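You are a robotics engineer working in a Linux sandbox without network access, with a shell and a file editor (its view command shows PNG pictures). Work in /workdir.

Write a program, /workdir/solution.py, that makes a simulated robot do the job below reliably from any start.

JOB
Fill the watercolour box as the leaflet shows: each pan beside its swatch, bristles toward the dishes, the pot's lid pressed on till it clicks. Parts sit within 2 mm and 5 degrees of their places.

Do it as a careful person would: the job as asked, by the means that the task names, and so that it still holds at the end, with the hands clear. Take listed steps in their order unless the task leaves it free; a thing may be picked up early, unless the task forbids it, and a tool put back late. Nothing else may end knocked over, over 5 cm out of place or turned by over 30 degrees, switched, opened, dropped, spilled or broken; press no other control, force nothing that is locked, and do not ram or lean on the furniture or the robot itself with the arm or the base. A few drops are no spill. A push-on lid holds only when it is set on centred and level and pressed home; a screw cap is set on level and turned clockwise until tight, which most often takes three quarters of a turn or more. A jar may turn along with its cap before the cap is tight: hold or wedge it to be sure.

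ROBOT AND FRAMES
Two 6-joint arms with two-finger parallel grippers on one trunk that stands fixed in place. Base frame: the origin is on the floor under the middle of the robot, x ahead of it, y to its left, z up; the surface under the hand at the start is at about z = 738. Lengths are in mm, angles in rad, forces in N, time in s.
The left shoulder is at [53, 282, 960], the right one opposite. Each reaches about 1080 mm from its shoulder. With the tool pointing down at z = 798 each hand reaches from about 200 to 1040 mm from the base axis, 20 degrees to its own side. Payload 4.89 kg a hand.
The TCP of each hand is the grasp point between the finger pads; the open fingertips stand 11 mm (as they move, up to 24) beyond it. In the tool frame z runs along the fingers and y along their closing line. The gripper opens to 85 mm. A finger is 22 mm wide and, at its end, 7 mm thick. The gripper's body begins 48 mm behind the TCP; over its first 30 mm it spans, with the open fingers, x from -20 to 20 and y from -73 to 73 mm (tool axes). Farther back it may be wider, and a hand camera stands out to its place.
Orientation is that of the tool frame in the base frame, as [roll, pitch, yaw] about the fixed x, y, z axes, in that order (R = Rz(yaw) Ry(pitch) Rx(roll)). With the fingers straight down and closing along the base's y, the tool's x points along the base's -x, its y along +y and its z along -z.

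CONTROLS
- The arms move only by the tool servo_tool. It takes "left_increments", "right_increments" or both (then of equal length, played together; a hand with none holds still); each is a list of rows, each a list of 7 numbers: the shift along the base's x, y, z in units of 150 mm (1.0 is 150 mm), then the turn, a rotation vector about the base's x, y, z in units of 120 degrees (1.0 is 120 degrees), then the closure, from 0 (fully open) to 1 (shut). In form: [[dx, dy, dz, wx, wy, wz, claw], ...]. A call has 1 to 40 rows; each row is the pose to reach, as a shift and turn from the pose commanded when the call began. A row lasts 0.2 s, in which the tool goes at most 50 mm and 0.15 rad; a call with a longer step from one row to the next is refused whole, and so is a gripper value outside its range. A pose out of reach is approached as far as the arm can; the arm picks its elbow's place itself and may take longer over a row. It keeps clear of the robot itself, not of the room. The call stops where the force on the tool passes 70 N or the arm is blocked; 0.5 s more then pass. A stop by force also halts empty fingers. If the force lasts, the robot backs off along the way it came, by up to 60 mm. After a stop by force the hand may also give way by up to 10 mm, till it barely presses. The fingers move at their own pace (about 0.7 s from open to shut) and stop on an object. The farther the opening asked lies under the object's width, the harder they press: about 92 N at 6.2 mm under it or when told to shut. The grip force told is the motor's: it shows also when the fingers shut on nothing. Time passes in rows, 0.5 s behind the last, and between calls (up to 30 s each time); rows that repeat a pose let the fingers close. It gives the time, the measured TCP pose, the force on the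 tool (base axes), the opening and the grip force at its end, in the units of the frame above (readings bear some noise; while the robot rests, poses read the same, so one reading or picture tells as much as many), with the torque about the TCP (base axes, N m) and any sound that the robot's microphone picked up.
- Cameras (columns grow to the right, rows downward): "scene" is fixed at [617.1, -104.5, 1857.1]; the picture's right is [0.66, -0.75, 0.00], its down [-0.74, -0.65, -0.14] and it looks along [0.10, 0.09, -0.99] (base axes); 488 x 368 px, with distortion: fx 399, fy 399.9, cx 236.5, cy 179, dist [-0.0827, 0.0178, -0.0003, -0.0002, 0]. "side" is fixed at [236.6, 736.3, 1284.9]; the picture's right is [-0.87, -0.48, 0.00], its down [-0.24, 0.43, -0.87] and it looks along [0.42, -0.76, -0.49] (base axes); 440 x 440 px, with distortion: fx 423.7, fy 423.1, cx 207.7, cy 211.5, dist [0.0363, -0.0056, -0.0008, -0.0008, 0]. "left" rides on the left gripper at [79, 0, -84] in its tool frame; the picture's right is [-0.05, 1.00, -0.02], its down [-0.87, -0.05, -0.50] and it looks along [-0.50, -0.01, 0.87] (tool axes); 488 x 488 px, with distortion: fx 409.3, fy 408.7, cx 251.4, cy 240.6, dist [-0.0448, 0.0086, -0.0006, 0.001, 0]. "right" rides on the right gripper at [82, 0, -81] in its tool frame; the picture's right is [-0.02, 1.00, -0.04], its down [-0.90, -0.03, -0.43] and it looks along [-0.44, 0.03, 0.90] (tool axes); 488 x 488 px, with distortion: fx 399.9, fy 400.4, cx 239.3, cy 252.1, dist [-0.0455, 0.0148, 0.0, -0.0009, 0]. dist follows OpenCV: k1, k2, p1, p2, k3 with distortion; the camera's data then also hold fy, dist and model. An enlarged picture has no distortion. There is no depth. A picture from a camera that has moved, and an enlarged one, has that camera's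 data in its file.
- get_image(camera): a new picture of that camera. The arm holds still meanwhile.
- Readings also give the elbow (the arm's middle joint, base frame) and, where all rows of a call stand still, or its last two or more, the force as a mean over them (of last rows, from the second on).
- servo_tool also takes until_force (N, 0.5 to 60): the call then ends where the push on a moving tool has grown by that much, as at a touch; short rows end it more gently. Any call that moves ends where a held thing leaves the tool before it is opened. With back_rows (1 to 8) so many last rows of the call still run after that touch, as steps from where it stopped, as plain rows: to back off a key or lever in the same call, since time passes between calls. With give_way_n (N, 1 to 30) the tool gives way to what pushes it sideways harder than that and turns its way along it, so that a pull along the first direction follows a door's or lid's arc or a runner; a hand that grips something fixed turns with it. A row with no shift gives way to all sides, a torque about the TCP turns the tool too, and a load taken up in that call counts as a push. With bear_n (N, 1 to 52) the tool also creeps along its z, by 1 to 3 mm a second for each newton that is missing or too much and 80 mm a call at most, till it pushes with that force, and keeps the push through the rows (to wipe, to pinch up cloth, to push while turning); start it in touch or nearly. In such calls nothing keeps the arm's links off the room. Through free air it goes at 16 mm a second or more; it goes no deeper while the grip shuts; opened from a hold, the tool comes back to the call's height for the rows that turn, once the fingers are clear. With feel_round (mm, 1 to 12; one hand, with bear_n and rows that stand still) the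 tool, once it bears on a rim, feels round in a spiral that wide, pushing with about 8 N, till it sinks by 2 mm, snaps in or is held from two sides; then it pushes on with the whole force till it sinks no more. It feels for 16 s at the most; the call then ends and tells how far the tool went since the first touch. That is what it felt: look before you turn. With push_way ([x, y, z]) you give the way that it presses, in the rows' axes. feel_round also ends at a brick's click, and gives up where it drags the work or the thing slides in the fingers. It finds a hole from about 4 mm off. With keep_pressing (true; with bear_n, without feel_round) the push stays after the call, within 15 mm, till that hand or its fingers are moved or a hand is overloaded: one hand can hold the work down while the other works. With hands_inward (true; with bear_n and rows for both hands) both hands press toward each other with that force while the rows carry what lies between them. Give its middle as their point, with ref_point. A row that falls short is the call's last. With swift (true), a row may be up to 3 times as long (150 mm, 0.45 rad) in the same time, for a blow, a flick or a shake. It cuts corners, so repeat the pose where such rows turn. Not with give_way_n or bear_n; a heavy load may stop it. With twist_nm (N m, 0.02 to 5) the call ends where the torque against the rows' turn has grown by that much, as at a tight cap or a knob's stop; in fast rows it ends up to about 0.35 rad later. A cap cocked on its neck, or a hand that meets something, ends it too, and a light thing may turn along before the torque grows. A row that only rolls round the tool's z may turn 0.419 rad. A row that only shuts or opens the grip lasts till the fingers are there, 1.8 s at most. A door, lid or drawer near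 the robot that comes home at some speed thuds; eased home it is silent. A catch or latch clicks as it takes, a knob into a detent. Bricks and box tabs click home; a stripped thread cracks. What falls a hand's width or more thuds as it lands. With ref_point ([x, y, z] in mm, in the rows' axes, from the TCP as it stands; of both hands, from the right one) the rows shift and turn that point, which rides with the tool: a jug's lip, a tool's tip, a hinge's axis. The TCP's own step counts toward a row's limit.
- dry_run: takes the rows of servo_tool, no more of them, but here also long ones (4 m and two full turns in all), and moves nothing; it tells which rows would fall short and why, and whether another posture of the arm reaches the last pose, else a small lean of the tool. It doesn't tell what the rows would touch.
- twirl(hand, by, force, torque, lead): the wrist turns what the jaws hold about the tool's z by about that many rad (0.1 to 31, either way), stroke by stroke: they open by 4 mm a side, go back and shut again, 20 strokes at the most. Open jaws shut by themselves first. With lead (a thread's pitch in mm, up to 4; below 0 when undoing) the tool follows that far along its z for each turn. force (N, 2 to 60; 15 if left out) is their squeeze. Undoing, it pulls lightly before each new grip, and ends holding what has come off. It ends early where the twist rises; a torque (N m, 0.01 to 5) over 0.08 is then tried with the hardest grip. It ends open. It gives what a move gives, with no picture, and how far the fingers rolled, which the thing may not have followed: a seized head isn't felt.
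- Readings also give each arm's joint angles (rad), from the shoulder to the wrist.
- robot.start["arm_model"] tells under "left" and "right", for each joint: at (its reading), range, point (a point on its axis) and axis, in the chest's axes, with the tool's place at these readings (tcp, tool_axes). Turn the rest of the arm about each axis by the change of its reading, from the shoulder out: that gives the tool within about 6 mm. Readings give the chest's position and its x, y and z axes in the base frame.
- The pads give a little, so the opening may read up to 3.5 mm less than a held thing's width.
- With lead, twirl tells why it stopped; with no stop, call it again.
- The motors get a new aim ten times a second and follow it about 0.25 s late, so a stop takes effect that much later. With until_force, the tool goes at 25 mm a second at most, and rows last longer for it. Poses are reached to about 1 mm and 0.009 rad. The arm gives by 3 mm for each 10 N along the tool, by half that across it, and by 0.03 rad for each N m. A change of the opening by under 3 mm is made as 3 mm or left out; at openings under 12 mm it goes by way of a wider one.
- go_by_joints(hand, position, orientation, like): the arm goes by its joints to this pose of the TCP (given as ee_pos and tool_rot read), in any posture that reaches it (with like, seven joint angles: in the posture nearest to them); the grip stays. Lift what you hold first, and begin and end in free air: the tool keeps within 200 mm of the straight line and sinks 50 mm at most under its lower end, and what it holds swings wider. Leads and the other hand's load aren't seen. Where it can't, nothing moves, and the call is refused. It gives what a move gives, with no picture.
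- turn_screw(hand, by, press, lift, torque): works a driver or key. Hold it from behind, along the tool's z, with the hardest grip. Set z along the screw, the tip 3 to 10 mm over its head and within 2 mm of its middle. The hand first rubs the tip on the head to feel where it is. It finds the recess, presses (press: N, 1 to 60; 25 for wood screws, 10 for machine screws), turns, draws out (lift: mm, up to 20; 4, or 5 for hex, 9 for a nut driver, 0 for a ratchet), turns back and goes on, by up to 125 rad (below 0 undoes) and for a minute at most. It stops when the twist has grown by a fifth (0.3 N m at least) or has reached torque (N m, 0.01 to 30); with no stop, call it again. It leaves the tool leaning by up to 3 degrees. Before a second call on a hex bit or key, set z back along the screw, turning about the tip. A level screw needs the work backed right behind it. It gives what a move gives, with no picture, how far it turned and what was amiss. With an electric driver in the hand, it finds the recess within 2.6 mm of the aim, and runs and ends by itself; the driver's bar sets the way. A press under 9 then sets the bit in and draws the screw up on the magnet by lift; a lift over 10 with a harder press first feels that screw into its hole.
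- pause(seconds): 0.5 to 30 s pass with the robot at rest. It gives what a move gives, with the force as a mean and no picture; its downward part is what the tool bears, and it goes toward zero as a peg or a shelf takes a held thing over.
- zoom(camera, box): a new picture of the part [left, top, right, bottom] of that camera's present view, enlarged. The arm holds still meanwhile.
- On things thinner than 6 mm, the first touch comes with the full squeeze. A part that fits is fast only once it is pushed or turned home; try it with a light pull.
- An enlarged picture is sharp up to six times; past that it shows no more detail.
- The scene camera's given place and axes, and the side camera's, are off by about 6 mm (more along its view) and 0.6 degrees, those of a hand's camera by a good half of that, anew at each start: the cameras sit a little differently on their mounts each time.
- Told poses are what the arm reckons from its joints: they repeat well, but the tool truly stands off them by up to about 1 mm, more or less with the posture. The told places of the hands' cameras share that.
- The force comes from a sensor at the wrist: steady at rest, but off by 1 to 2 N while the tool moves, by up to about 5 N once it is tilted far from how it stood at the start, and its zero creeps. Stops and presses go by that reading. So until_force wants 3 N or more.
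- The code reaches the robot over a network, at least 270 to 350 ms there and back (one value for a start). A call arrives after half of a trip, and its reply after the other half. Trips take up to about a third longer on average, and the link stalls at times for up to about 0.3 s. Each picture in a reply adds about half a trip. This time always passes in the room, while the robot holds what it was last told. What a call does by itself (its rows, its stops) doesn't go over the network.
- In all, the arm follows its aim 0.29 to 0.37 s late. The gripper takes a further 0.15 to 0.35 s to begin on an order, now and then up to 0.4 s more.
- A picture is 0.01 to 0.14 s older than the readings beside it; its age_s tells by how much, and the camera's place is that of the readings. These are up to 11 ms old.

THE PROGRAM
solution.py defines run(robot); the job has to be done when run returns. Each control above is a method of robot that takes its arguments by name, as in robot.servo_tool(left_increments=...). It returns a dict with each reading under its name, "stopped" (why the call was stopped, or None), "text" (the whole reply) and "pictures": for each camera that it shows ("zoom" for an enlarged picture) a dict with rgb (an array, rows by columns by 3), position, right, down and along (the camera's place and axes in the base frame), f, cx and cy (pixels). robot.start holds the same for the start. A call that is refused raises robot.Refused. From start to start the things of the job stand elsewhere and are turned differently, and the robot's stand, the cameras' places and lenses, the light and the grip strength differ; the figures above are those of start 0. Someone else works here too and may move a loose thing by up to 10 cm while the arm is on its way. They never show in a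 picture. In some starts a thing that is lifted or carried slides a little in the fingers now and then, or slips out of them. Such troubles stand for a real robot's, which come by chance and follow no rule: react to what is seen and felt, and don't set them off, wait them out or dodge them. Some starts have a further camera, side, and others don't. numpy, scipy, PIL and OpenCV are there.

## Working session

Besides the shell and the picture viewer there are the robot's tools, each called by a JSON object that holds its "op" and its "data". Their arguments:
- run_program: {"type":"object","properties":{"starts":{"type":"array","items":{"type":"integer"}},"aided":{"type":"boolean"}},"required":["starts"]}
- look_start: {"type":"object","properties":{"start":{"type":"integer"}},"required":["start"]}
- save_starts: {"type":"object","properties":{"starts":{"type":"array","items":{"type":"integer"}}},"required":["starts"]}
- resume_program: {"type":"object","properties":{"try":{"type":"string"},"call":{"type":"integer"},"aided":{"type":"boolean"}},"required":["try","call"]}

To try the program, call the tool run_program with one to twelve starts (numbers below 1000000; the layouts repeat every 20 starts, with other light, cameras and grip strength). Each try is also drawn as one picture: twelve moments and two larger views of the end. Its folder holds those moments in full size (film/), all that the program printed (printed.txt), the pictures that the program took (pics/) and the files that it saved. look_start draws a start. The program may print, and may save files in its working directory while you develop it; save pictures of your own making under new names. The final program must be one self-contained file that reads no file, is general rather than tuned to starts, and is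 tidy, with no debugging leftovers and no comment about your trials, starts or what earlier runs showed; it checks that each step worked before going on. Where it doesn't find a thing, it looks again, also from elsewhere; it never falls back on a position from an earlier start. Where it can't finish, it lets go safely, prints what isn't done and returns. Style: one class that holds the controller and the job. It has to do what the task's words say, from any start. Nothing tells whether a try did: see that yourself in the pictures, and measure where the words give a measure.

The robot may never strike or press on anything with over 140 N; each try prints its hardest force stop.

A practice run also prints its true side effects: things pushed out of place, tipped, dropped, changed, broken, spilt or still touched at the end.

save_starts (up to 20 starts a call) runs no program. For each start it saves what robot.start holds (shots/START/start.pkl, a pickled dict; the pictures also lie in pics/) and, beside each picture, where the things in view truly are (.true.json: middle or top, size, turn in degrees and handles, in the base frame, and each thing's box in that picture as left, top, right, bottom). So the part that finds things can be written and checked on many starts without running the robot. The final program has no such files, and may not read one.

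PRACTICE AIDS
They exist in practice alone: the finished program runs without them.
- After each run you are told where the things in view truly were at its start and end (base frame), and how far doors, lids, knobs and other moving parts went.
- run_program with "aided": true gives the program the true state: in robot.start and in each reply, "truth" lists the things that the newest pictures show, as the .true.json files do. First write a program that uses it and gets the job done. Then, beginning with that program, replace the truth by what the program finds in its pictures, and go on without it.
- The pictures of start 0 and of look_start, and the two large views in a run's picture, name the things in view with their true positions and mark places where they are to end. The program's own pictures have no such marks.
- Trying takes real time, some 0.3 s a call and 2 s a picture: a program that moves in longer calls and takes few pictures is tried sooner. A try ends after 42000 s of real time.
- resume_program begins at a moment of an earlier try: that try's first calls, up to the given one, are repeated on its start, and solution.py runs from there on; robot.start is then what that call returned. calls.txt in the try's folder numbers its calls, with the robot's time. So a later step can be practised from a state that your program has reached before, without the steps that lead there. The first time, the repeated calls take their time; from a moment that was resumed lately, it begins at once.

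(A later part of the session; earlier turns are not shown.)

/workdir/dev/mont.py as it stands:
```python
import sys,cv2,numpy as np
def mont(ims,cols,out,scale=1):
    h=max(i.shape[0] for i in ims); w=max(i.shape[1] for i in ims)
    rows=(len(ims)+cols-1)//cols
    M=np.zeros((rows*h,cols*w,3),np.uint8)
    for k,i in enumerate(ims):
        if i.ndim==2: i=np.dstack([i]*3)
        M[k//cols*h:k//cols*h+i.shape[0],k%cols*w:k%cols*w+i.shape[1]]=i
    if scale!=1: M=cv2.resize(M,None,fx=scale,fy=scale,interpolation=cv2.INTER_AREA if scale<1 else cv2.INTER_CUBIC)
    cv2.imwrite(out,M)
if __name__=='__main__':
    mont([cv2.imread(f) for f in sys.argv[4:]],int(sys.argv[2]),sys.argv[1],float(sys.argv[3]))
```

View /workdir/v/a.png

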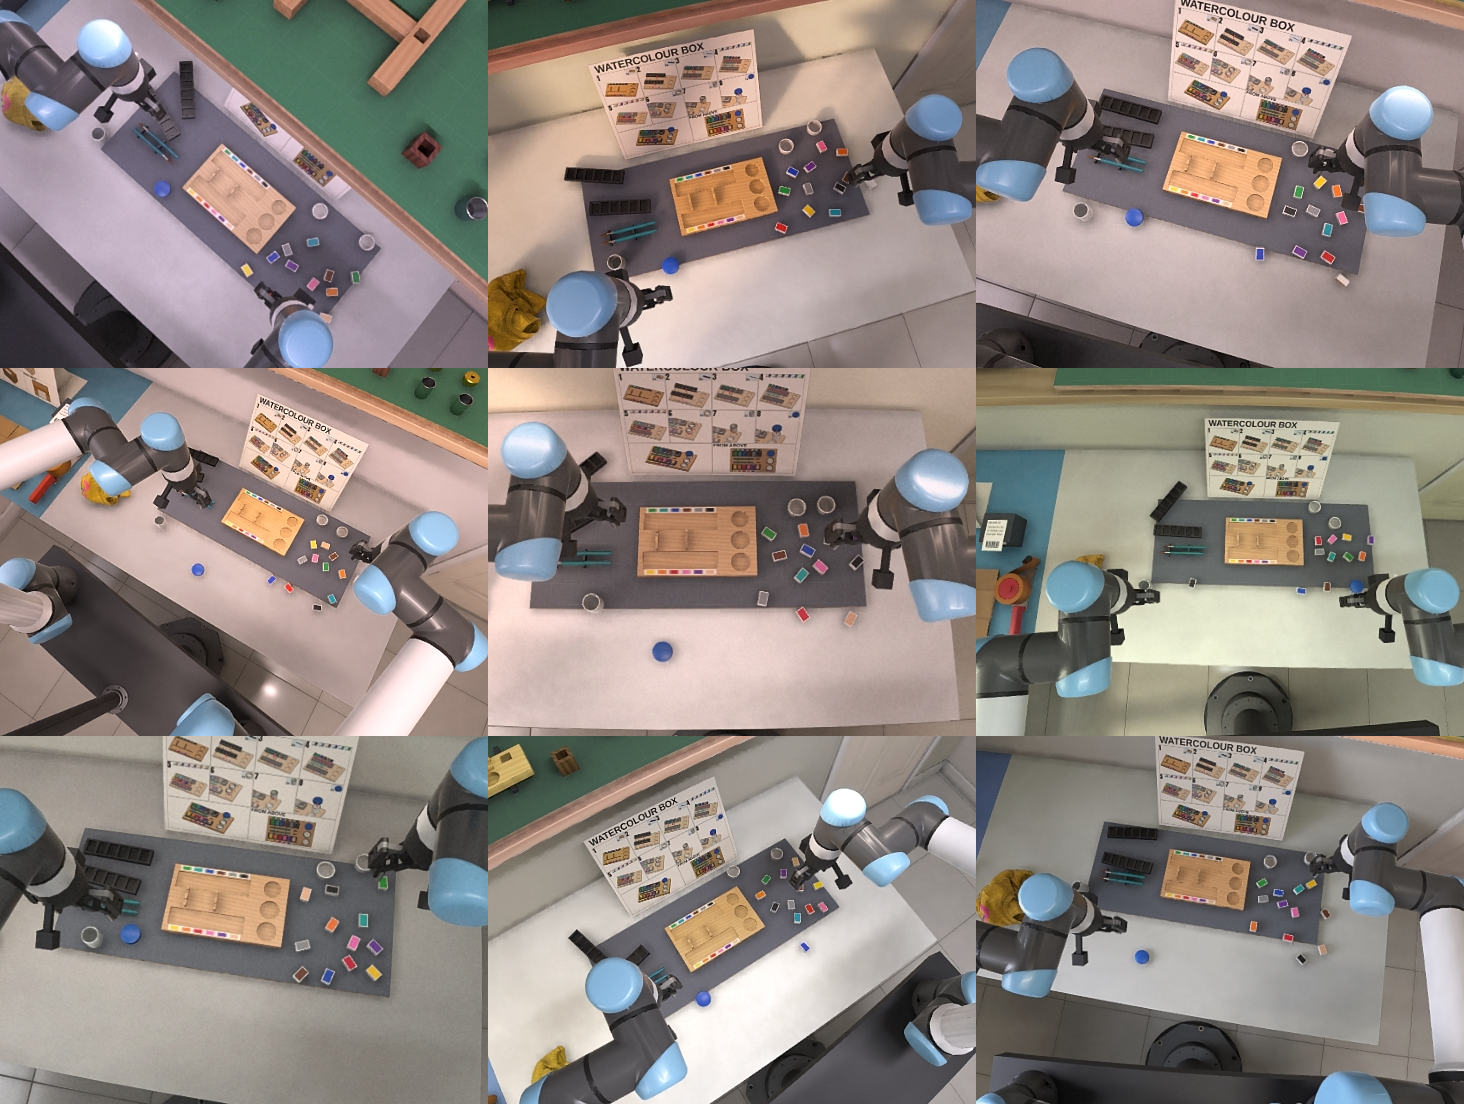

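View /workdir/v/b.png

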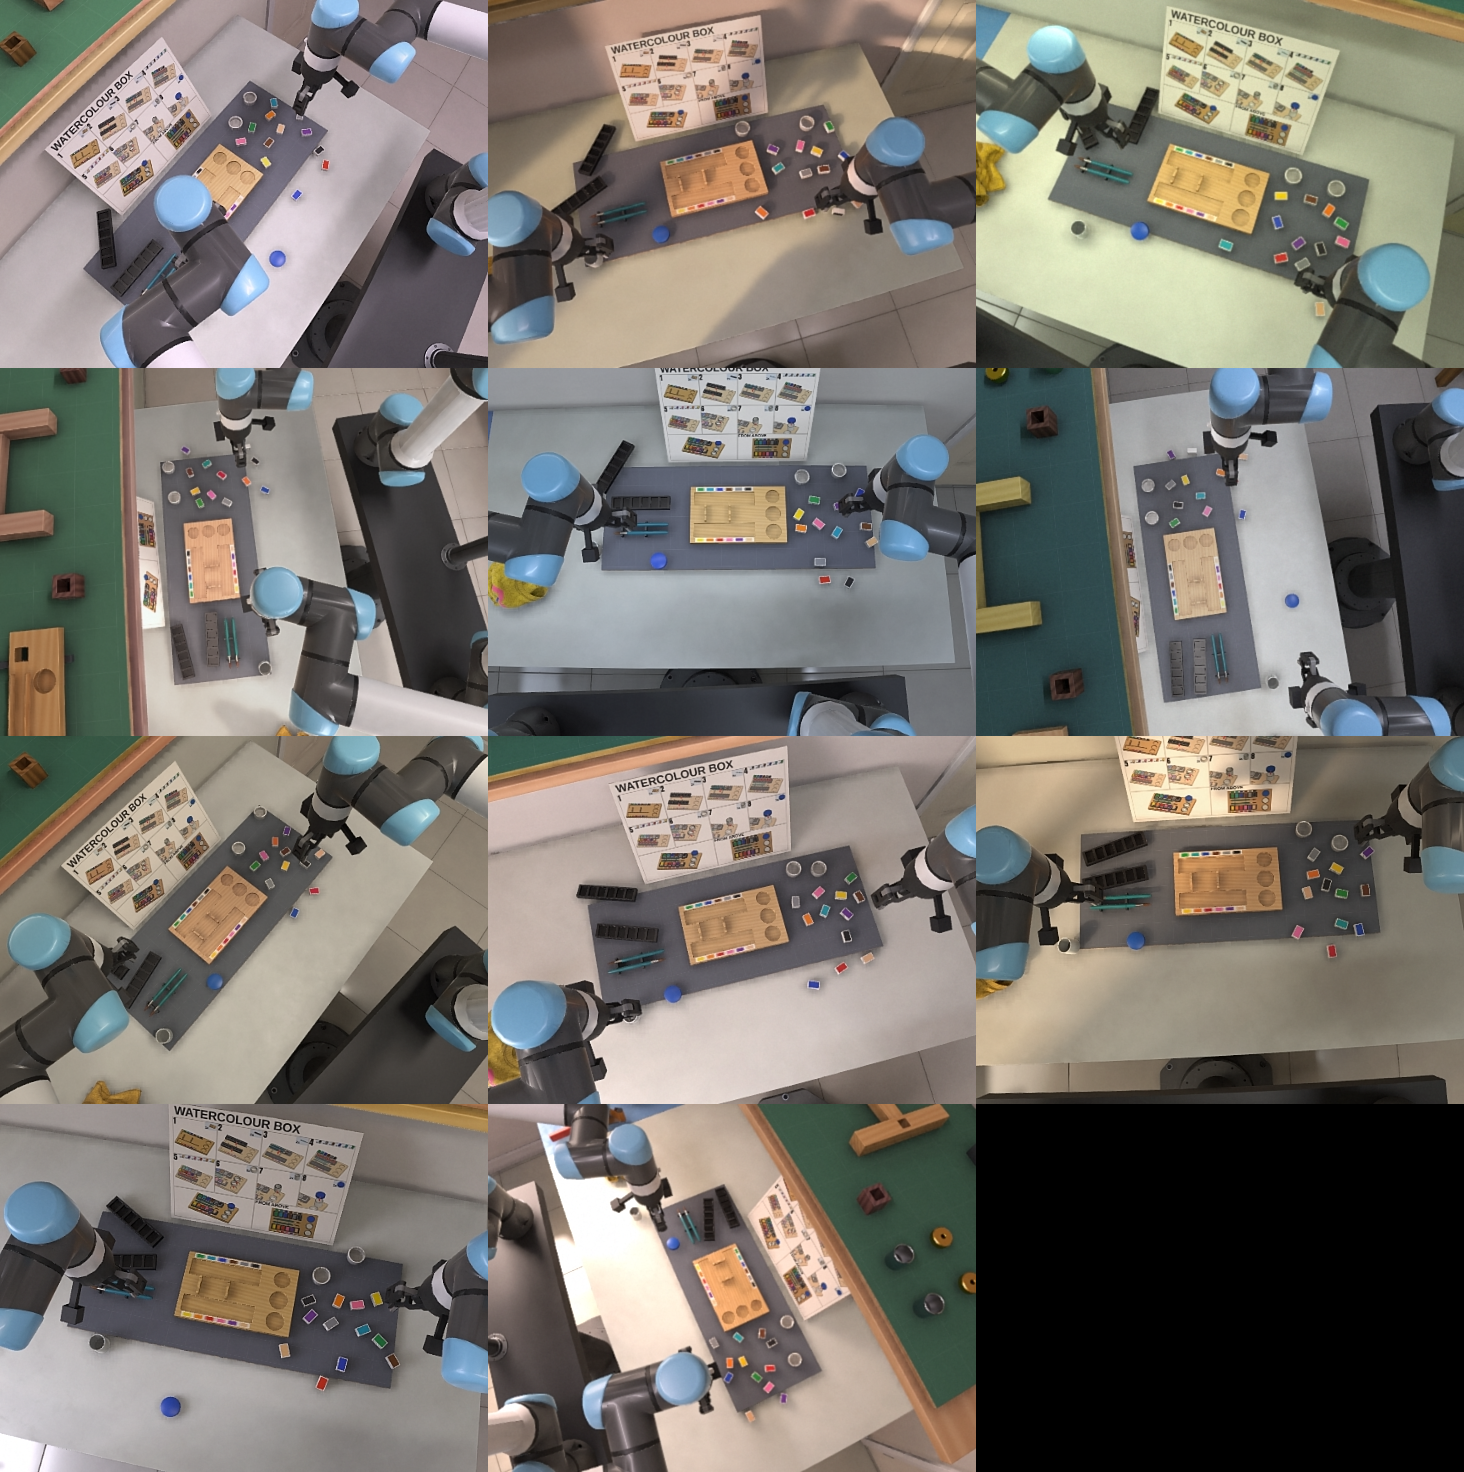

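```bash
cd /workdir; cat > solution.py <<'E'
import numpy as np, pickle
from scipy.spatial.transform import Rotation as Rot
def run(robot):
    r=robot.zoom(camera='scene',box=[170,0,290,80])
    r=robot.zoom(camera='scene',box=[260,0,380,90])
    r=robot.zoom(camera='scene',box=[160,45,270,135])
    r=robot.zoom(camera='scene',box=[245,55,365,145])
    print({k:v for k,v in r.items() if k!='pictures'})
    print({k:(v if k!='rgb' else v.shape) for k,v in r['pictures']['zoom'].items()})
    r=robot.zoom(camera='scene',box=[170,130,310,245])
    print(robot.start.get('truth'))
E
```

```text
(no output)
```

{"op": "run_program", "data": {"starts": [18], "aided": true}}

```text
start 18: the program ran to its end; ended at 3 s after 5 calls; force stops 0; side effects: none; picture: runs/003_start18/film.png
truly, at the start (base frame, mm): pan rail middle [822.0, 357.0, 747.0], turned 64.0 degrees; pan rail middle [709.0, 351.0, 747.0], turned 105.0 degrees; blue paint pan middle [603.0, -227.0, 748.0], turned -92.0 degrees; red paint pan middle [552.0, -193.0, 743.0], turned 82.0 degrees; black paint pan middle [732.0, -118.0, 748.0], turned -143.0 degrees; beige paint pan middle [600.0, -91.0, 748.0], turned 114.0 degrees; yellow paint pan middle [779.0, -277.0, 748.0], turned -59.0 degrees; teal paint pan middle [695.0, -259.0, 748.0], turned -145.0 degrees; pink paint pan middle [752.0, -233.0, 748.0], turned 23.0 degrees; brown paint pan middle [641.0, -341.0, 748.0], turned -48.0 degrees; green paint pan middle [679.0, -302.0, 748.0], turned -33.0 degrees; grey paint pan middle [691.0, -182.0, 748.0], turned -132.0 degrees; orange paint pan middle [750.0, -188.0, 748.0], turned 80.0 degrees; purple paint pan middle [695.0, -130.0, 748.0], turned -121.0 degrees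; paint dish middle [800.0, -134.0, 750.0], turned 95.0 degrees; paint dish middle [875.0, -206.0, 750.0], turned -119.0 degrees
truly, at the end (base frame, mm): pan rail middle [822.0, 357.0, 747.0], turned 64.0 degrees; pan rail middle [709.0, 351.0, 747.0], turned 105.0 degrees; blue paint pan middle [603.0, -227.0, 748.0], turned -92.0 degrees; red paint pan middle [552.0, -193.0, 743.0], turned 82.0 degrees; black paint pan middle [732.0, -118.0, 748.0], turned -143.0 degrees; beige paint pan middle [600.0, -91.0, 748.0], turned 114.0 degrees; yellow paint pan middle [779.0, -277.0, 748.0], turned -59.0 degrees; teal paint pan middle [695.0, -259.0, 748.0], turned -145.0 degrees; pink paint pan middle [752.0, -233.0, 748.0], turned 23.0 degrees; brown paint pan middle [641.0, -341.0, 748.0], turned -48.0 degrees; green paint pan middle [679.0, -302.0, 748.0], turned -33.0 degrees; grey paint pan middle [691.0, -182.0, 748.0], turned -132.0 degrees; orange paint pan middle [750.0, -188.0, 748.0], turned 80.0 degrees; purple paint pan middle [695.0, -130.0, 748.0], turned -121.0 degrees; paint dish middle [800.0, -134.0, 750.0], turned 95.0 degrees; paint dish middle [875.0, -206.0, 750.0], turned -119.0 degrees
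595, -0.9658,  0.    ]), 'down': array([-0.9251, -0.2485, -0.2872]), 'along': array([ 0.2773,  0.0745, -0.9579]), 'f': 1778.9, 'cx': 11.2, 'cy': 523.5, 'age_s': 0.065, 'rgb': (372, 488, 3)}
[{'name': 'pan rail', 'centre': [822.0, 357.0, 747.0], 'size': [172.0, 39.0, 14.0], 'yaw': 64.0, 'tilt': 0, 'foot_top_z': [740.0, 754.0]}, {'name': 'pan rail', 'centre': [709.0, 351.0, 747.0], 'size': [172.0, 39.0, 14.0], 'yaw': 105.0, 'tilt': 0, 'foot_top_z': [740.0, 754.0]}, {'name': 'blue paint pan', 'centre': [603.0, -227.0, 748.0], 'size': [20.0, 30.0, 16.0], 'yaw': -92.0, 'tilt': 0, 'foot_top_z': [740.0, 756.0]}, {'name': 'red paint pan', 'centre': [552.0, -193.0, 743.0], 'size': [20.0, 30.0, 16.0], 'yaw': 82.0, 'tilt': 23, 'foot_top_z': [730.0, 756.0]}, {'name': 'black paint pan', 'centre': [732.0, -118.0, 748.0], 'size': [20.0, 30.0, 16.0], 'yaw': -143.0, 'tilt': 0, 'foot_top_z': [740.0, 756.0]}, {'name': 'beige paint pan', 'centre': [600.0, -91.0, 748.0], 'size': [20.0, 30.0, 16.0], 'yaw': 114.0, 'tilt': 0, 'foot_top_z': [740.0, 756.0]}, {'name': 'yellow paint pan', 'centre': [779.0, -277.0, 748.0], 'size': [20.0, 30.0, 16.0], 'yaw': -59.0, 'tilt': 0, 'foot_top_z': [740.0, 756.0]}, {'name': 'teal paint pan', 'centre': [695.0, -259.0, 748.0], 'size': [20.0, 30.0, 16.0], 'yaw': -145.0, 'tilt': 0, 'foot_top_z': [740.0, 756.0]}, {'name': 'pink paint pan', 'centre': [752.0, -233.0, 748.0], 'size': [20.0, 30.0, 16.0], 'yaw': 23.0, 'tilt': 0, 'foot_top_z': [740.0, 756.0]}, {'name': 'brown paint pan', 'centre': [641.0, -341.0, 748.0], 'size': [20.0, 30.0, 16.0], 'yaw': -48.0, 'tilt': 0, 'foot_top_z': [740.0, 756.0]}, {'name': 'green paint pan', 'centre': [679.0, -302.0, 748.0], 'size': [20.0, 30.0, 16.0], 'yaw': -33.0, 'tilt': 0, 'foot_top_z': [740.0, 756.0]}, {'name': 'grey paint pan',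 'centre': [691.0, -182.0, 748.0], 'size': [20.0, 30.0, 16.0], 'yaw': -132.0, 'tilt': 0, 'foot_top_z': [740.0, 756.0]}, {'name': 'orange paint pan', 'centre': [750.0, -188.0, 748.0], 'size': [20.0, 30.0, 16.0], 'yaw': 80.0, 'tilt': 0, 'foot_top_z': [740.0, 756.0]}, {'name': 'purple paint pan', 'centre': [695.0, -130.0, 748.0], 'size': [20.0, 30.0, 16.0], 'yaw': -121.0, 'tilt': 0, 'foot_top_z': [740.0, 756.0]}, {'name': 'paint dish', 'centre': [800.0, -134.0, 750.0], 'size': [43.0, 43.0, 20.0], 'yaw': 95.0, 'tilt': 0, 'foot_top_z': [740.0, 760.0]}, {'name': 'paint dish', 'centre': [875.0, -206.0, 750.0], 'size': [43.0, 43.0, 20.0], 'yaw': -119.0, 'tilt': 0, 'foot_top_z': [740.0, 760.0]}]
```

```bash
cd /workdir; ls runs/003_start18 runs/003_start18/pics; head -c 1500 runs/003_start18/printed.txt; python3 dev/mont.py v/a.png 2 1.6 $(ls runs/003_start18/pics/*zoom*.png | head -4)
```

```text
runs/003_start18:
calls.txt
film
film.png
pics
printed.txt
solution.py

runs/003_start18/pics:
000_left.json
000_left.png
000_right.json
000_right.png
000_scene.json
000_scene.png
000_side.json
000_side.png
001_zoom.json
001_zoom.png
002_zoom.json
002_zoom.png
003_zoom.json
003_zoom.png
004_zoom.json
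004_zoom.png
005_zoom.json
005_zoom.png
{'stopped': None, 'text': '4.01 times; it has an f, cx and cy of its own', '4.01 times; it has an f, cx and cy of its own': '', 'truth': [{'name': 'pan rail', 'centre': [822.0, 357.0, 747.0], 'size': [172.0, 39.0, 14.0], 'yaw': 64.0, 'tilt': 0, 'foot_top_z': [740.0, 754.0]}, {'name': 'pan rail', 'centre': [709.0, 351.0, 747.0], 'size': [172.0, 39.0, 14.0], 'yaw': 105.0, 'tilt': 0, 'foot_top_z': [740.0, 754.0]}, {'name': 'blue paint pan', 'centre': [603.0, -227.0, 748.0], 'size': [20.0, 30.0, 16.0], 'yaw': -92.0, 'tilt': 0, 'foot_top_z': [740.0, 756.0]}, {'name': 'red paint pan', 'centre': [552.0, -193.0, 743.0], 'size': [20.0, 30.0, 16.0], 'yaw': 82.0, 'tilt': 23, 'foot_top_z': [730.0, 756.0]}, {'name': 'black paint pan', 'centre': [732.0, -118.0, 748.0], 'size': [20.0, 30.0, 16.0], 'yaw': -143.0, 'tilt': 0, 'foot_top_z': [740.0, 756.0]}, {'name': 'beige paint pan', 'centre': [600.0, -91.0, 748.0], 'size': [20.0, 30.0, 16.0], 'yaw': 114.0, 'tilt': 0, 'foot_top_z': [740.0, 756.0]}, {'name': 'yellow paint pan', 'centre': [779.0, -277.0, 748.0], 'size': [20.0, 30.0, 16.0], 'yaw': -59.0, 'tilt': 0, 'foot_top_z': [740.0, 756.0]}, {'name': 'teal paint pan', 'centre': [695.0, -259.0, 748.0], 'size': [20.0, 30.0, 16.0], 'yaw': -145.0, 'tilt': 0, 'foot_top_z': [740.0, 756.0]}, {'name': 'pink paint pan', 'centre': [752.0, -233.0, 748.0], 'size': [20.0, 30.0, 16.0], 'yaw': 23.0, 'tilt': 0, 'foot_top_z': [740.0, 756.0]}, {'name': 'brown paint pan', 'centre': [641.0, -341.0, 748.0], 'size
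```

View /workdir/v/a.png

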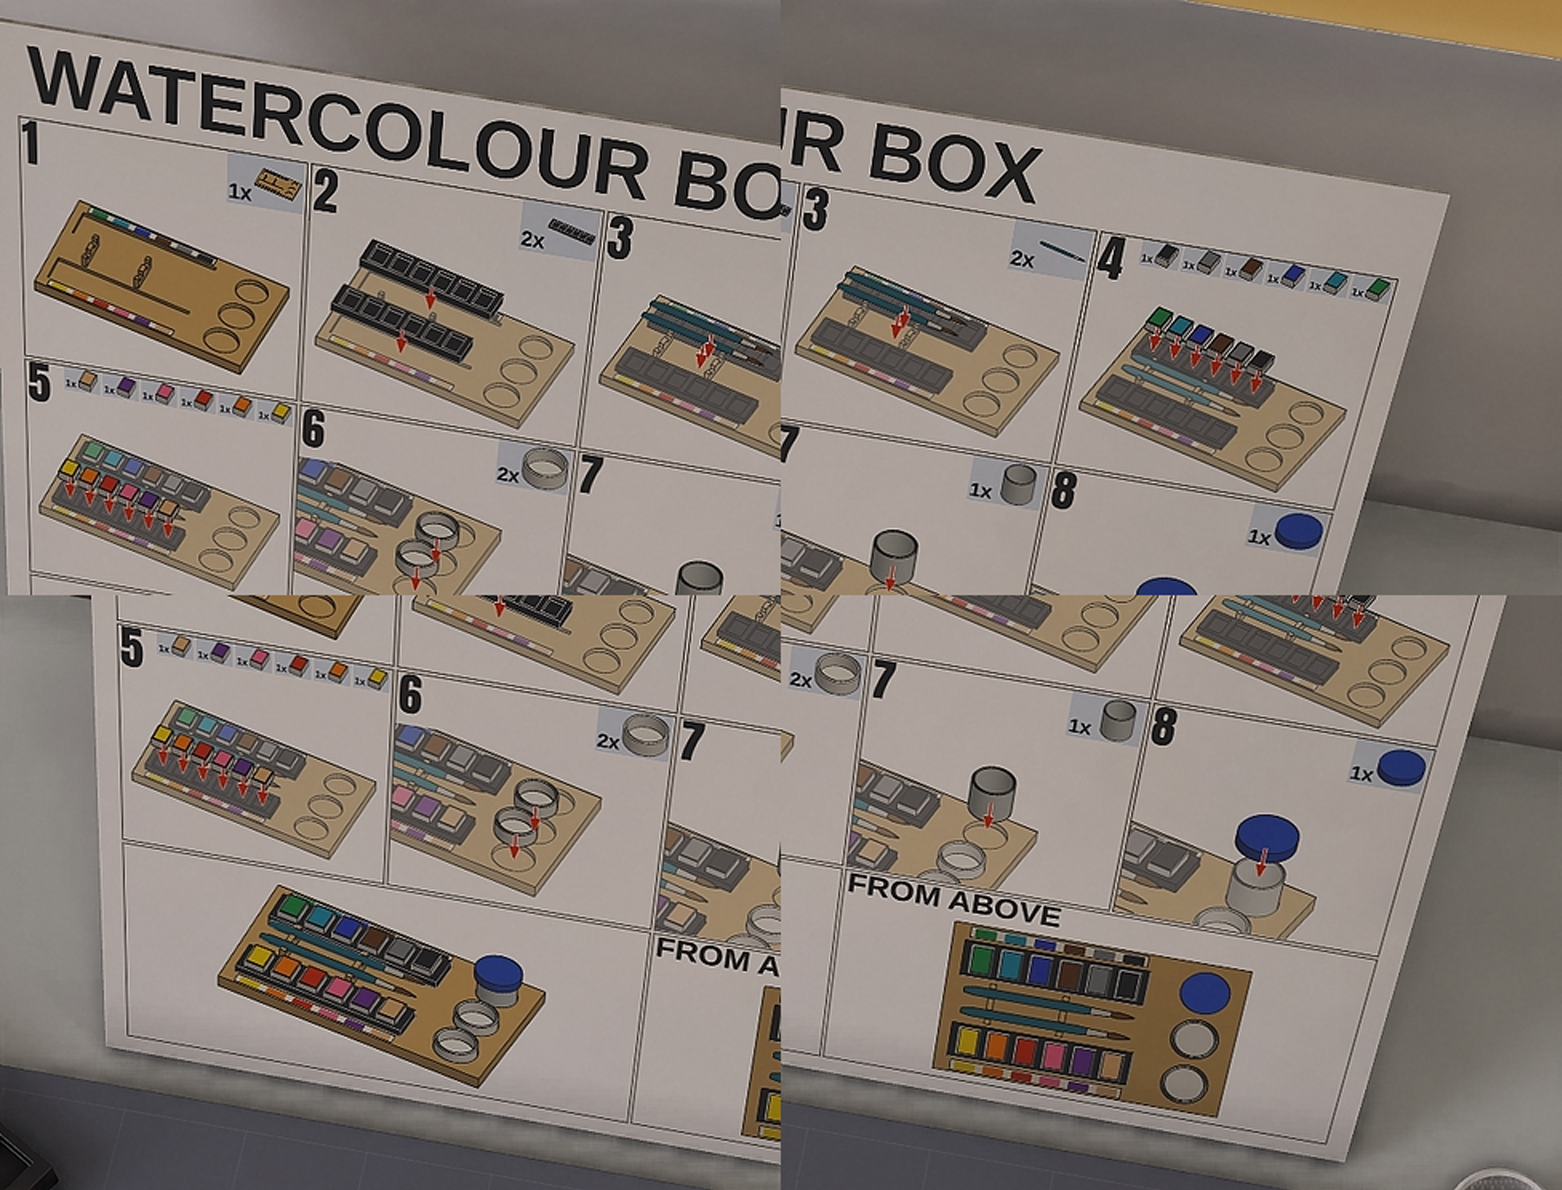

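```bash
cd /workdir; cat > dev/base.py <<'E'
import numpy as np, pickle, cv2, time
from scipy.spatial.transform import Rotation as Rot
DOWN=np.diag([-1.,1,-1])
def rz(a): return Rot.from_rotvec([0,0,a]).as_matrix()
def ry(a): return Rot.from_rotvec([0,a,0]).as_matrix()
def rx(a): return Rot.from_rotvec([a,0,0]).as_matrix()
class C:
    def __init__(s,robot):
        s.r=robot; s.last=robot.start; s.log=[]
        s.p={h:np.array(s.last[h+'_ee_pos']) for h in('left','right')}
        s.R={h:Rot.from_euler('xyz',s.last[h+'_tool_rot']).as_matrix() for h in('left','right')}
        s.c={h:1-s.last[h+'_width']/85.2 for h in('left','right')}
    def move(s,h,p=None,R=None,w=None,step=45,hold=0,**k):
        p=s.p[h] if p is None else np.array(p,float); R=s.R[h] if R is None else R
        if w is not None: s.c[h]=1-w/85
        d=p-s.p[h]; rv=Rot.from_matrix(R@s.R[h].T).as_rotvec()
        n=max(1,int(np.ceil(max(np.linalg.norm(d)/step,np.linalg.norm(rv)/.14))))
        rows=[[*(d*(i+1)/n/150),*(rv*(i+1)/n/np.radians(120)),float(np.clip(s.c[h],0,1))] for i in range(n)]
        rows+=[rows[-1]]*hold
        r=s.r.servo_tool(**{h+'_increments':[[float(x) for x in q] for q in rows]},**k)
        s.last=r; s.p[h]=p; s.R[h]=R
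        print(h,'to',p.round(1),'got',r[h+'_ee_pos'],r[h+'_tool_rot'],'w',r[h+'_width'],r[h+'_finger_force'],'F',r[h+'_wrist_force'],'t',r['t'],r['stopped'],list(r.get('pictures',{})),r[h+'_joint angles'])
        if r['stopped']: s.p[h]=np.array(r[h+'_ee_pos']); print(r['text'])
        return r
    def pic(s,c,box=None):
        r=s.r.get_image(camera=c) if box is None else s.r.zoom(camera=c,box=box)
        p=list(r['pictures'].values())[0]
        s.log.append((c,box,p,{k:v for k,v in s.last.items() if k!='pictures'}))
        return p
    def save(s): pickle.dump(s.log,open('log.pkl','wb'))
E
cat dev/base.py > solution.py; cat >> solution.py <<'E'
def run(robot):
    c=C(robot)
    V=ry(0.49)@DOWN
    def view(h,x,y,d,boxes,z=750):
        cam=np.array([x,y,z+d]); c.move(h,cam-V@np.array([80,0,-82]),V)
        for b in boxes: c.pic(h,b)
    r=c.move('right',[600,-300,1000]); print(r['text']); print(list(r))
    r=robot.get_image(camera='right'); print(r['text']); print(list(r))
    view('right',690,10,280,[None,[100,100,244,244],[244,100,388,244],[0,122,244,366],[244,122,488,366]])
    view('right',800,-134,200,[None,[163,163,325,325]])
    view('right',720,-180,200,[None,[163,163,325,325]])
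    view('right',552,-193,200,[None,[163,163,325,325]])
    c.move('right',[600,-400,1000],DOWN)
    view('left',709,351,220,[None,[163,163,325,325]])
    view('left',620,351,220,[None,[163,163,325,325]])
    view('left',500,370,220,[None])
    view('left',400,150,220,[None])
    c.move('left',[620,50,840],DOWN); c.pic('left'); c.pic('left',[122,122,366,366])
    c.move('left',[690,120,820],rz(-1.57)@DOWN); c.pic('left'); c.pic('left',[122,200,366,444])
    for w in (60,40,25,15,0):
        c.move('left',w=w,hold=3); c.pic('left')
    c.save()
E
```

```text
(no output)
```

{"op": "run_program", "data": {"starts": [18], "aided": true}}

```text
start 18: the program ran to its end; ended at 51 s after 44 calls; force stops 0; side effects: none; picture: runs/004_start18/film.png
truly, at the start (base frame, mm): pan rail middle [822.0, 357.0, 747.0], turned 64.0 degrees; pan rail middle [709.0, 351.0, 747.0], turned 105.0 degrees; blue paint pan middle [603.0, -227.0, 748.0], turned -92.0 degrees; red paint pan middle [552.0, -193.0, 743.0], turned 82.0 degrees; black paint pan middle [732.0, -118.0, 748.0], turned -143.0 degrees; beige paint pan middle [600.0, -91.0, 748.0], turned 114.0 degrees; yellow paint pan middle [779.0, -277.0, 748.0], turned -59.0 degrees; teal paint pan middle [695.0, -259.0, 748.0], turned -145.0 degrees; pink paint pan middle [752.0, -233.0, 748.0], turned 23.0 degrees; brown paint pan middle [641.0, -341.0, 748.0], turned -48.0 degrees; green paint pan middle [679.0, -302.0, 748.0], turned -33.0 degrees; grey paint pan middle [691.0, -182.0, 748.0], turned -132.0 degrees; orange paint pan middle [750.0, -188.0, 748.0], turned 80.0 degrees; purple paint pan middle [695.0, -130.0, 748.0], turned -121.0 degrees; paint dish middle [800.0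, -134.0, 750.0], turned 95.0 degrees; paint dish middle [875.0, -206.0, 750.0], turned -119.0 degrees
truly, at the end (base frame, mm): pan rail middle [822.0, 357.0, 747.0], turned 64.0 degrees; pan rail middle [709.0, 351.0, 747.0], turned 105.0 degrees; blue paint pan middle [603.0, -227.0, 748.0], turned -92.0 degrees; red paint pan middle [552.0, -193.0, 743.0], turned 82.0 degrees; black paint pan middle [732.0, -118.0, 748.0], turned -143.0 degrees; beige paint pan middle [600.0, -91.0, 748.0], turned 114.0 degrees; yellow paint pan middle [779.0, -277.0, 748.0], turned -59.0 degrees; teal paint pan middle [695.0, -259.0, 748.0], turned -145.0 degrees; pink paint pan middle [752.0, -233.0, 748.0], turned 23.0 degrees; brown paint pan middle [641.0, -341.0, 748.0], turned -48.0 degrees; green paint pan middle [679.0, -302.0, 748.0], turned -33.0 degrees; grey paint pan middle [691.0, -182.0, 748.0], turned -132.0 degrees; orange paint pan middle [750.0, -188.0, 748.0], turned 80.0 degrees; purple paint pan middle [695.0, -130.0, 748.0], turned -121.0 degrees; paint dish middle [800.0, -134.0, 750.0], turned 95.0 degrees; paint dish middle [875.0, -206.0, 750.0], turned -119.0 degrees
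832. -134.  840.] got [747.7, -27.2, 898.9] [3.14, -0.487, 3.14] w 85.3 0.1 F [-0.2, 1.2, 0.2] t 8.5 None [] [0.305, 1.316, 0.0, 0.021, 0.869, 1.428, 0.272]
right to [ 752. -180.  840.] got [667.7, -73.0, 899.2] [3.138, -0.487, 3.14] w 85.3 0.0 F [0.3, 0.9, 0.3] t 11.3 None [] [0.279, 0.84, 0.0, 0.949, 1.321, 1.438, 0.25]
right to [ 584. -193.  840.] got [499.8, -86.0, 898.8] [3.14, -0.485, 3.14] w 85.3 0.1 F [-0.1, 1.1, 0.2] t 14.0 None [] [0.333, 0.473, 0.0, 1.576, 1.588, 1.415, 0.3]
right to [ 600. -400. 1000.] got [515.9, -292.7, 1059.3] [-3.142, 0.003, 3.136] w 85.3 0.1 F [0.4, 0.1, -0.5] t 17.4 None [] [-0.014, -0.07, 0.0, 1.854, 1.787, 1.571, -0.01]
left to [741. 351. 860.] got [740.8, 351.3, 860.0] [-3.138, -0.493, 3.14] w 85.3 0.1 F [0.7, -0.2, 2.3] t 19.9 None [] [-0.084, 0.866, 0.0, 1.002, 1.377, 1.607, -0.075]
left to [652. 351. 860.] got [652.9, 350.5, 859.8] [-3.138, -0.493, 3.14] w 85.3 0.1 F [0.7, 0.0, 1.6] t 23.1 None [] [-0.093, 0.656, 0.0, 1.381, 1.546, 1.611, -0.084]
left to [532. 370. 860.] got [532.6, 369.8, 859.4] [-3.137, -0.489, 3.14] w 85.3 0.1 F [0.8, 0.0, 2.5] t 25.7 None [] [-0.147, 0.405, 0.0, 1.796, 1.716, 1.635, -0.131]
left to [432. 150. 860.] got [432.4, 150.7, 860.0] [-3.138, -0.491, 3.14] w 85.3 0.1 F [1.0, 0.3, 1.6] t 29.3 None [] [0.26, 0.34, 0.0, 1.894, 1.758, 1.445, 0.229]
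left to [620.  50. 840.] got [620.7, 50.5, 840.4] [-3.141, -0.007, 3.138] w 85.3 0.1 F [-0.1, 0.8, 0.3] t 31.8 None [] [0.38, 0.6, 0.0, 1.59, 2.183, 1.567, 0.377]
left to [690. 120. 820.] got [690.1, 121.0, 819.7] [-3.138, 0.002, 1.567] w 85.3 0.0 F [-0.4, -0.6, 0.6] t 36.1 None [] [0.248, 0.679, 0.0, 1.515, 2.19, 1.567, -1.326]
left to [690. 120. 820.] got [690.4, 120.9, 819.8] [-3.138, 0.002, 1.569] w 60.5 0.1 F [-0.3, -0.4, 0.5] t 39.3 None [] [0.25, 0.679, 0.0, 1.515, 2.19, 1.569, -1.323]
left to [690. 120. 820.] got [690.4, 120.9, 819.8] [-3.138, 0.002, 1.569] w 40.5 0.1 F [-0.3, -0.6, 0.7] t 42.0 None [] [0.25, 0.679, 0.0, 1.515, 2.19, 1.569, -1.323]
left to [690. 120. 820.] got [690.4, 120.8, 819.8] [-3.138, 0.002, 1.569] w 25.2 0.1 F [-0.3, -0.5, 0.5] t 44.7 None [] [0.25, 0.679, 0.0, 1.515, 2.19, 1.569, -1.323]
left to [690. 120. 820.] got [690.4, 120.9, 819.8] [-3.138, 0.002, 1.569] w 15.3 0.2 F [-0.2, -0.6, 0.5] t 47.6 None [] [0.25, 0.679, 0.0, 1.515, 2.19, 1.569, -1.323]
left to [690. 120. 820.] got [690.4, 120.9, 819.8] [-3.138, 0.002, 1.569] w 0.0 32.4 F [-0.3, -0.6, 0.6] t 50.3 None [] [0.25, 0.679, 0.0, 1.515, 2.19, 1.569, -1.323]
```

```bash
cd /workdir; head -c 5000 runs/004_start18/printed.txt; ls runs/004_start18/pics/*.png | tr '\n' ' '; head -20 runs/004_start18/calls.txt | cut -c1-200
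```

```text
right to [ 600. -300. 1000.] got [600.0, -300.3, 999.4] [3.14, 0.004, 3.14] w 85.3 0.0 F [0.2, 0.2, -0.3] t 1.2 None [] [-0.028, 0.162, 0.0, 1.77, 1.936, 1.569, -0.026]
t: 1.2
left_ee_pos: [585.6, 242.3, 1038.9]
left_tool_rot: [3.141, 0.0, 3.142]
left_wrist_force: [-0.5, -0.1, 0.4]
left_moment: [0.0, -0.08, -0.01]
left_width: 85.3
left_finger_force: 0.0
left_joint angles: [0.082, 0.14, 0.0, 1.688, 1.827, 1.571, 0.08]
left_elbow: [117.9, 407.9, 1381.0]
right_ee_pos: [600.0, -300.3, 999.4]
right_tool_rot: [3.14, 0.004, 3.14]
right_wrist_force: [0.2, 0.2, -0.3]
right_moment: [-0.02, 0.03, 0.0]
right_width: 85.3
right_finger_force: 0.0
right_joint angles: [-0.028, 0.162, 0.0, 1.77, 1.936, 1.569, -0.026]
right_elbow: [129.2, -415.0, 1379.0]
right joints allow a turn about the tool's z of: [2.967, -2.967]
chest position: [0.1, -0.4, 960.0]
chest axes: [[1.0, 0.0, -0.0002], [0.0, 1.0, 0.0001], [0.0002, -0.0001, 1.0]]
['stopped', 'text', 't', 'left_ee_pos', 'left_tool_rot', 'left_wrist_force', 'left_moment', 'left_width', 'left_finger_force', 'left_joint angles', 'left_elbow', 'right_ee_pos', 'right_tool_rot', 'right_wrist_force', 'right_moment', 'right_width', 'right_finger_force', 'right_joint angles', 'right_elbow', "right joints allow a turn about the tool's z of", 'chest position', 'chest axes', 'truth', 'pictures']
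taken
['stopped', 'text', 'taken', 'truth', 'pictures']
right to [722.  10. 920.] got [722.1, 10.1, 919.5] [3.141, -0.49, 3.138] w 85.3 0.1 F [0.2, 0.8, 0.0] t 4.8 None [] [0.354, 1.274, 0.0, 0.056, 0.867, 1.405, 0.318]
right to [ 832. -134.  840.] got [747.7, -27.2, 898.9] [3.14, -0.487, 3.14] w 85.3 0.1 F [-0.2, 1.2, 0.2] t 8.5 None [] [0.305, 1.316, 0.0, 0.021, 0.869, 1.428, 0.272]
right to [ 752. -180.  840.] got [667.7, -73.0, 899.2] [3.138, -0.487, 3.14] w 85.3 0.0 F [0.3, 0.9, 0.3] t 11.3 None [] [0.279, 0.84, 0.0, 0.949, 1.321, 1.438, 0.25]
right to [ 584. -193.  840.] got [499.8, -86.0, 898.8] [3.14, -0.485, 3.14] w 85.3 0.1 F [-0.1, 1.1, 0.2] t 14.0 None [] [0.333, 0.473, 0.0, 1.576, 1.588, 1.415, 0.3]
right to [ 600. -400. 1000.] got [515.9, -292.7, 1059.3] [-3.142, 0.003, 3.136] w 85.3 0.1 F [0.4, 0.1, -0.5] t 17.4 None [] [-0.014, -0.07, 0.0, 1.854, 1.787, 1.571, -0.01]
left to [741. 351. 860.] got [740.8, 351.3, 860.0] [-3.138, -0.493, 3.14] w 85.3 0.1 F [0.7, -0.2, 2.3] t 19.9 None [] [-0.084, 0.866, 0.0, 1.002, 1.377, 1.607, -0.075]
left to [652. 351. 860.] got [652.9, 350.5, 859.8] [-3.138, -0.493, 3.14] w 85.3 0.1 F [0.7, 0.0, 1.6] t 23.1 None [] [-0.093, 0.656, 0.0, 1.381, 1.546, 1.611, -0.084]
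left to [532. 370. 860.] got [532.6, 369.8, 859.4] [-3.137, -0.489, 3.14] w 85.3 0.1 F [0.8, 0.0, 2.5] t 25.7 None [] [-0.147, 0.405, 0.0, 1.796, 1.716, 1.635, -0.131]
left to [432. 150. 860.] got [432.4, 150.7, 860.0] [-3.138, -0.491, 3.14] w 85.3 0.1 F [1.0, 0.3, 1.6] t 29.3 None [] [0.26, 0.34, 0.0, 1.894, 1.758, 1.445, 0.229]
left to [620.  50. 840.] got [620.7, 50.5, 840.4] [-3.141, -0.007, 3.138] w 85.3 0.1 F [-0.1, 0.8, 0.3] t 31.8 None [] [0.38, 0.6, 0.0, 1.59, 2.183, 1.567, 0.377]
left to [690. 120. 820.] got [690.1, 121.0, 819.7] [-3.138, 0.002, 1.567] w 85.3 0.0 F [-0.4, -0.6, 0.6] t 36.1 None [] [0.248, 0.679, 0.0, 1.515, 2.19, 1.567, -1.326]
left to [690. 120. 820.] got [690.4, 120.9, 819.8] [-3.138, 0.002, 1.569] w 60.5 0.1 F [-0.3, -0.4, 0.5] t 39.3 None [] [0.25, 0.679, 0.0, 1.515, 2.19, 1.569, -1.323]
left to [690. 120. 820.] got [690.4, 120.9, 819.8] [-3.138, 0.002, 1.569] w 40.5 0.1 F [-0.3, -0.6, 0.7] t 42.0 None [] [0.25, 0.679, 0.0, 1.515, 2.19, 1.569, -1.323]
left to [690. 120. 820.] got [690.4, 120.8, 819.8] [-3.138, 0.002, 1.569] w 25.2 0.1 F [-0.3, -0.5, 0.5] t 44.7 None [] [0.25, 0.679, 0.0, 1.515, 2.19, 1.569, -1.323]
left to [690. 120. 820.] got [690.4, 120.9, 819.8] [-3.138, 0.002, 1.569] w 15.3 0.2 F [-0.2, -0.6, 0.5] t 47.6 None [] [0.25, 0.679, 0.0, 1.515, 2.19, 1.569, -1.323]
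left to [690. 120. 820.] got [690.4, 120.9, 819.8] [-3.138, 0.002, 1.569] w 0.0 32.4 F [-0.3, -0.6, 0.6] t 50.3 None [] [0.25, 0.679, 0.0, 1.515, 2.19, 1.569, -1.323]
runs/004_start18/pics/000_left.png runs/004_start18/pics/000_right.png runs/004_start18/pics/000_scene.png runs/004_start18/pics/000_side.png runs/004_start18/pics/002_right.png runs/004_start18/pics/004_right.png runs/004_start18/pics/006_zoom.png runs/004_start18/pics/007_zoom.png runs/004_start18/pics/008_zoom.png runs/004_start18/pics/009_zoom.png runs/004_start18/pics/011_right.png runs/004_start18/pics/012_zoom.png runs/004_start18/pics/015_right.png runs/004_start18/pics/016_zoom.png runs/004_start18/pics/018_right.png runs/004_start18/pics/019_zoom.png runs/004_start18/pics/023_left.png runs/004_start18/pics/024_zoom.png runs/004_start18/pics/027_left.png runs/004_start18/pics/028_zoom.png runs/004_start18/pics/030_left.png runs/004_start18/pics/033_left.png runs/004_start18/pics/035_left.png runs/004_start18/pics/036_zoom.png runs/004_start18/pics/039_left.png runs/004_start18/pics/040_zoom.png runs/004_start18/pics/042_left.png runs/004_start18/pics/045_left.png runs/004_start18/pics/047_left.png runs/004_start18/pics/050_left.png runs/004_start18/pics/052_left.png 1 1.2 s servo_tool
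2 1.7 s get_image
3 4.8 s servo_tool
4 5.1 s get_image
5 5.5 s zoom
6 6.0 s zoom
7 6.5 s zoom
8 7.0 s zoom
9 8.5 s servo_tool
10 8.8 s get_image
11 9.4 s zoom
12 11.3 s servo_tool
13 11.7 s get_image
14 12.1 s zoom
15 14.0 s servo_tool
16 14.4 s get_image
17 15.0 s zoom
18 17.4 s servo_tool
19 19.9 s servo_tool
20 20.3 s get_image
```

```bash
cd /workdir; P=runs/004_start18/pics; python3 dev/mont.py v/a.png 3 1 $P/{004_right,006_zoom,007_zoom,008_zoom,009_zoom,015_right,016_zoom,018_right,023_left}.png;  python3 dev/mont.py v/b.png 3 1 $P/{024_zoom,027_left,028_zoom,030_left,033_left,035_left,036_zoom,039_left,040_zoom}.png
```

```text
(no output)
```

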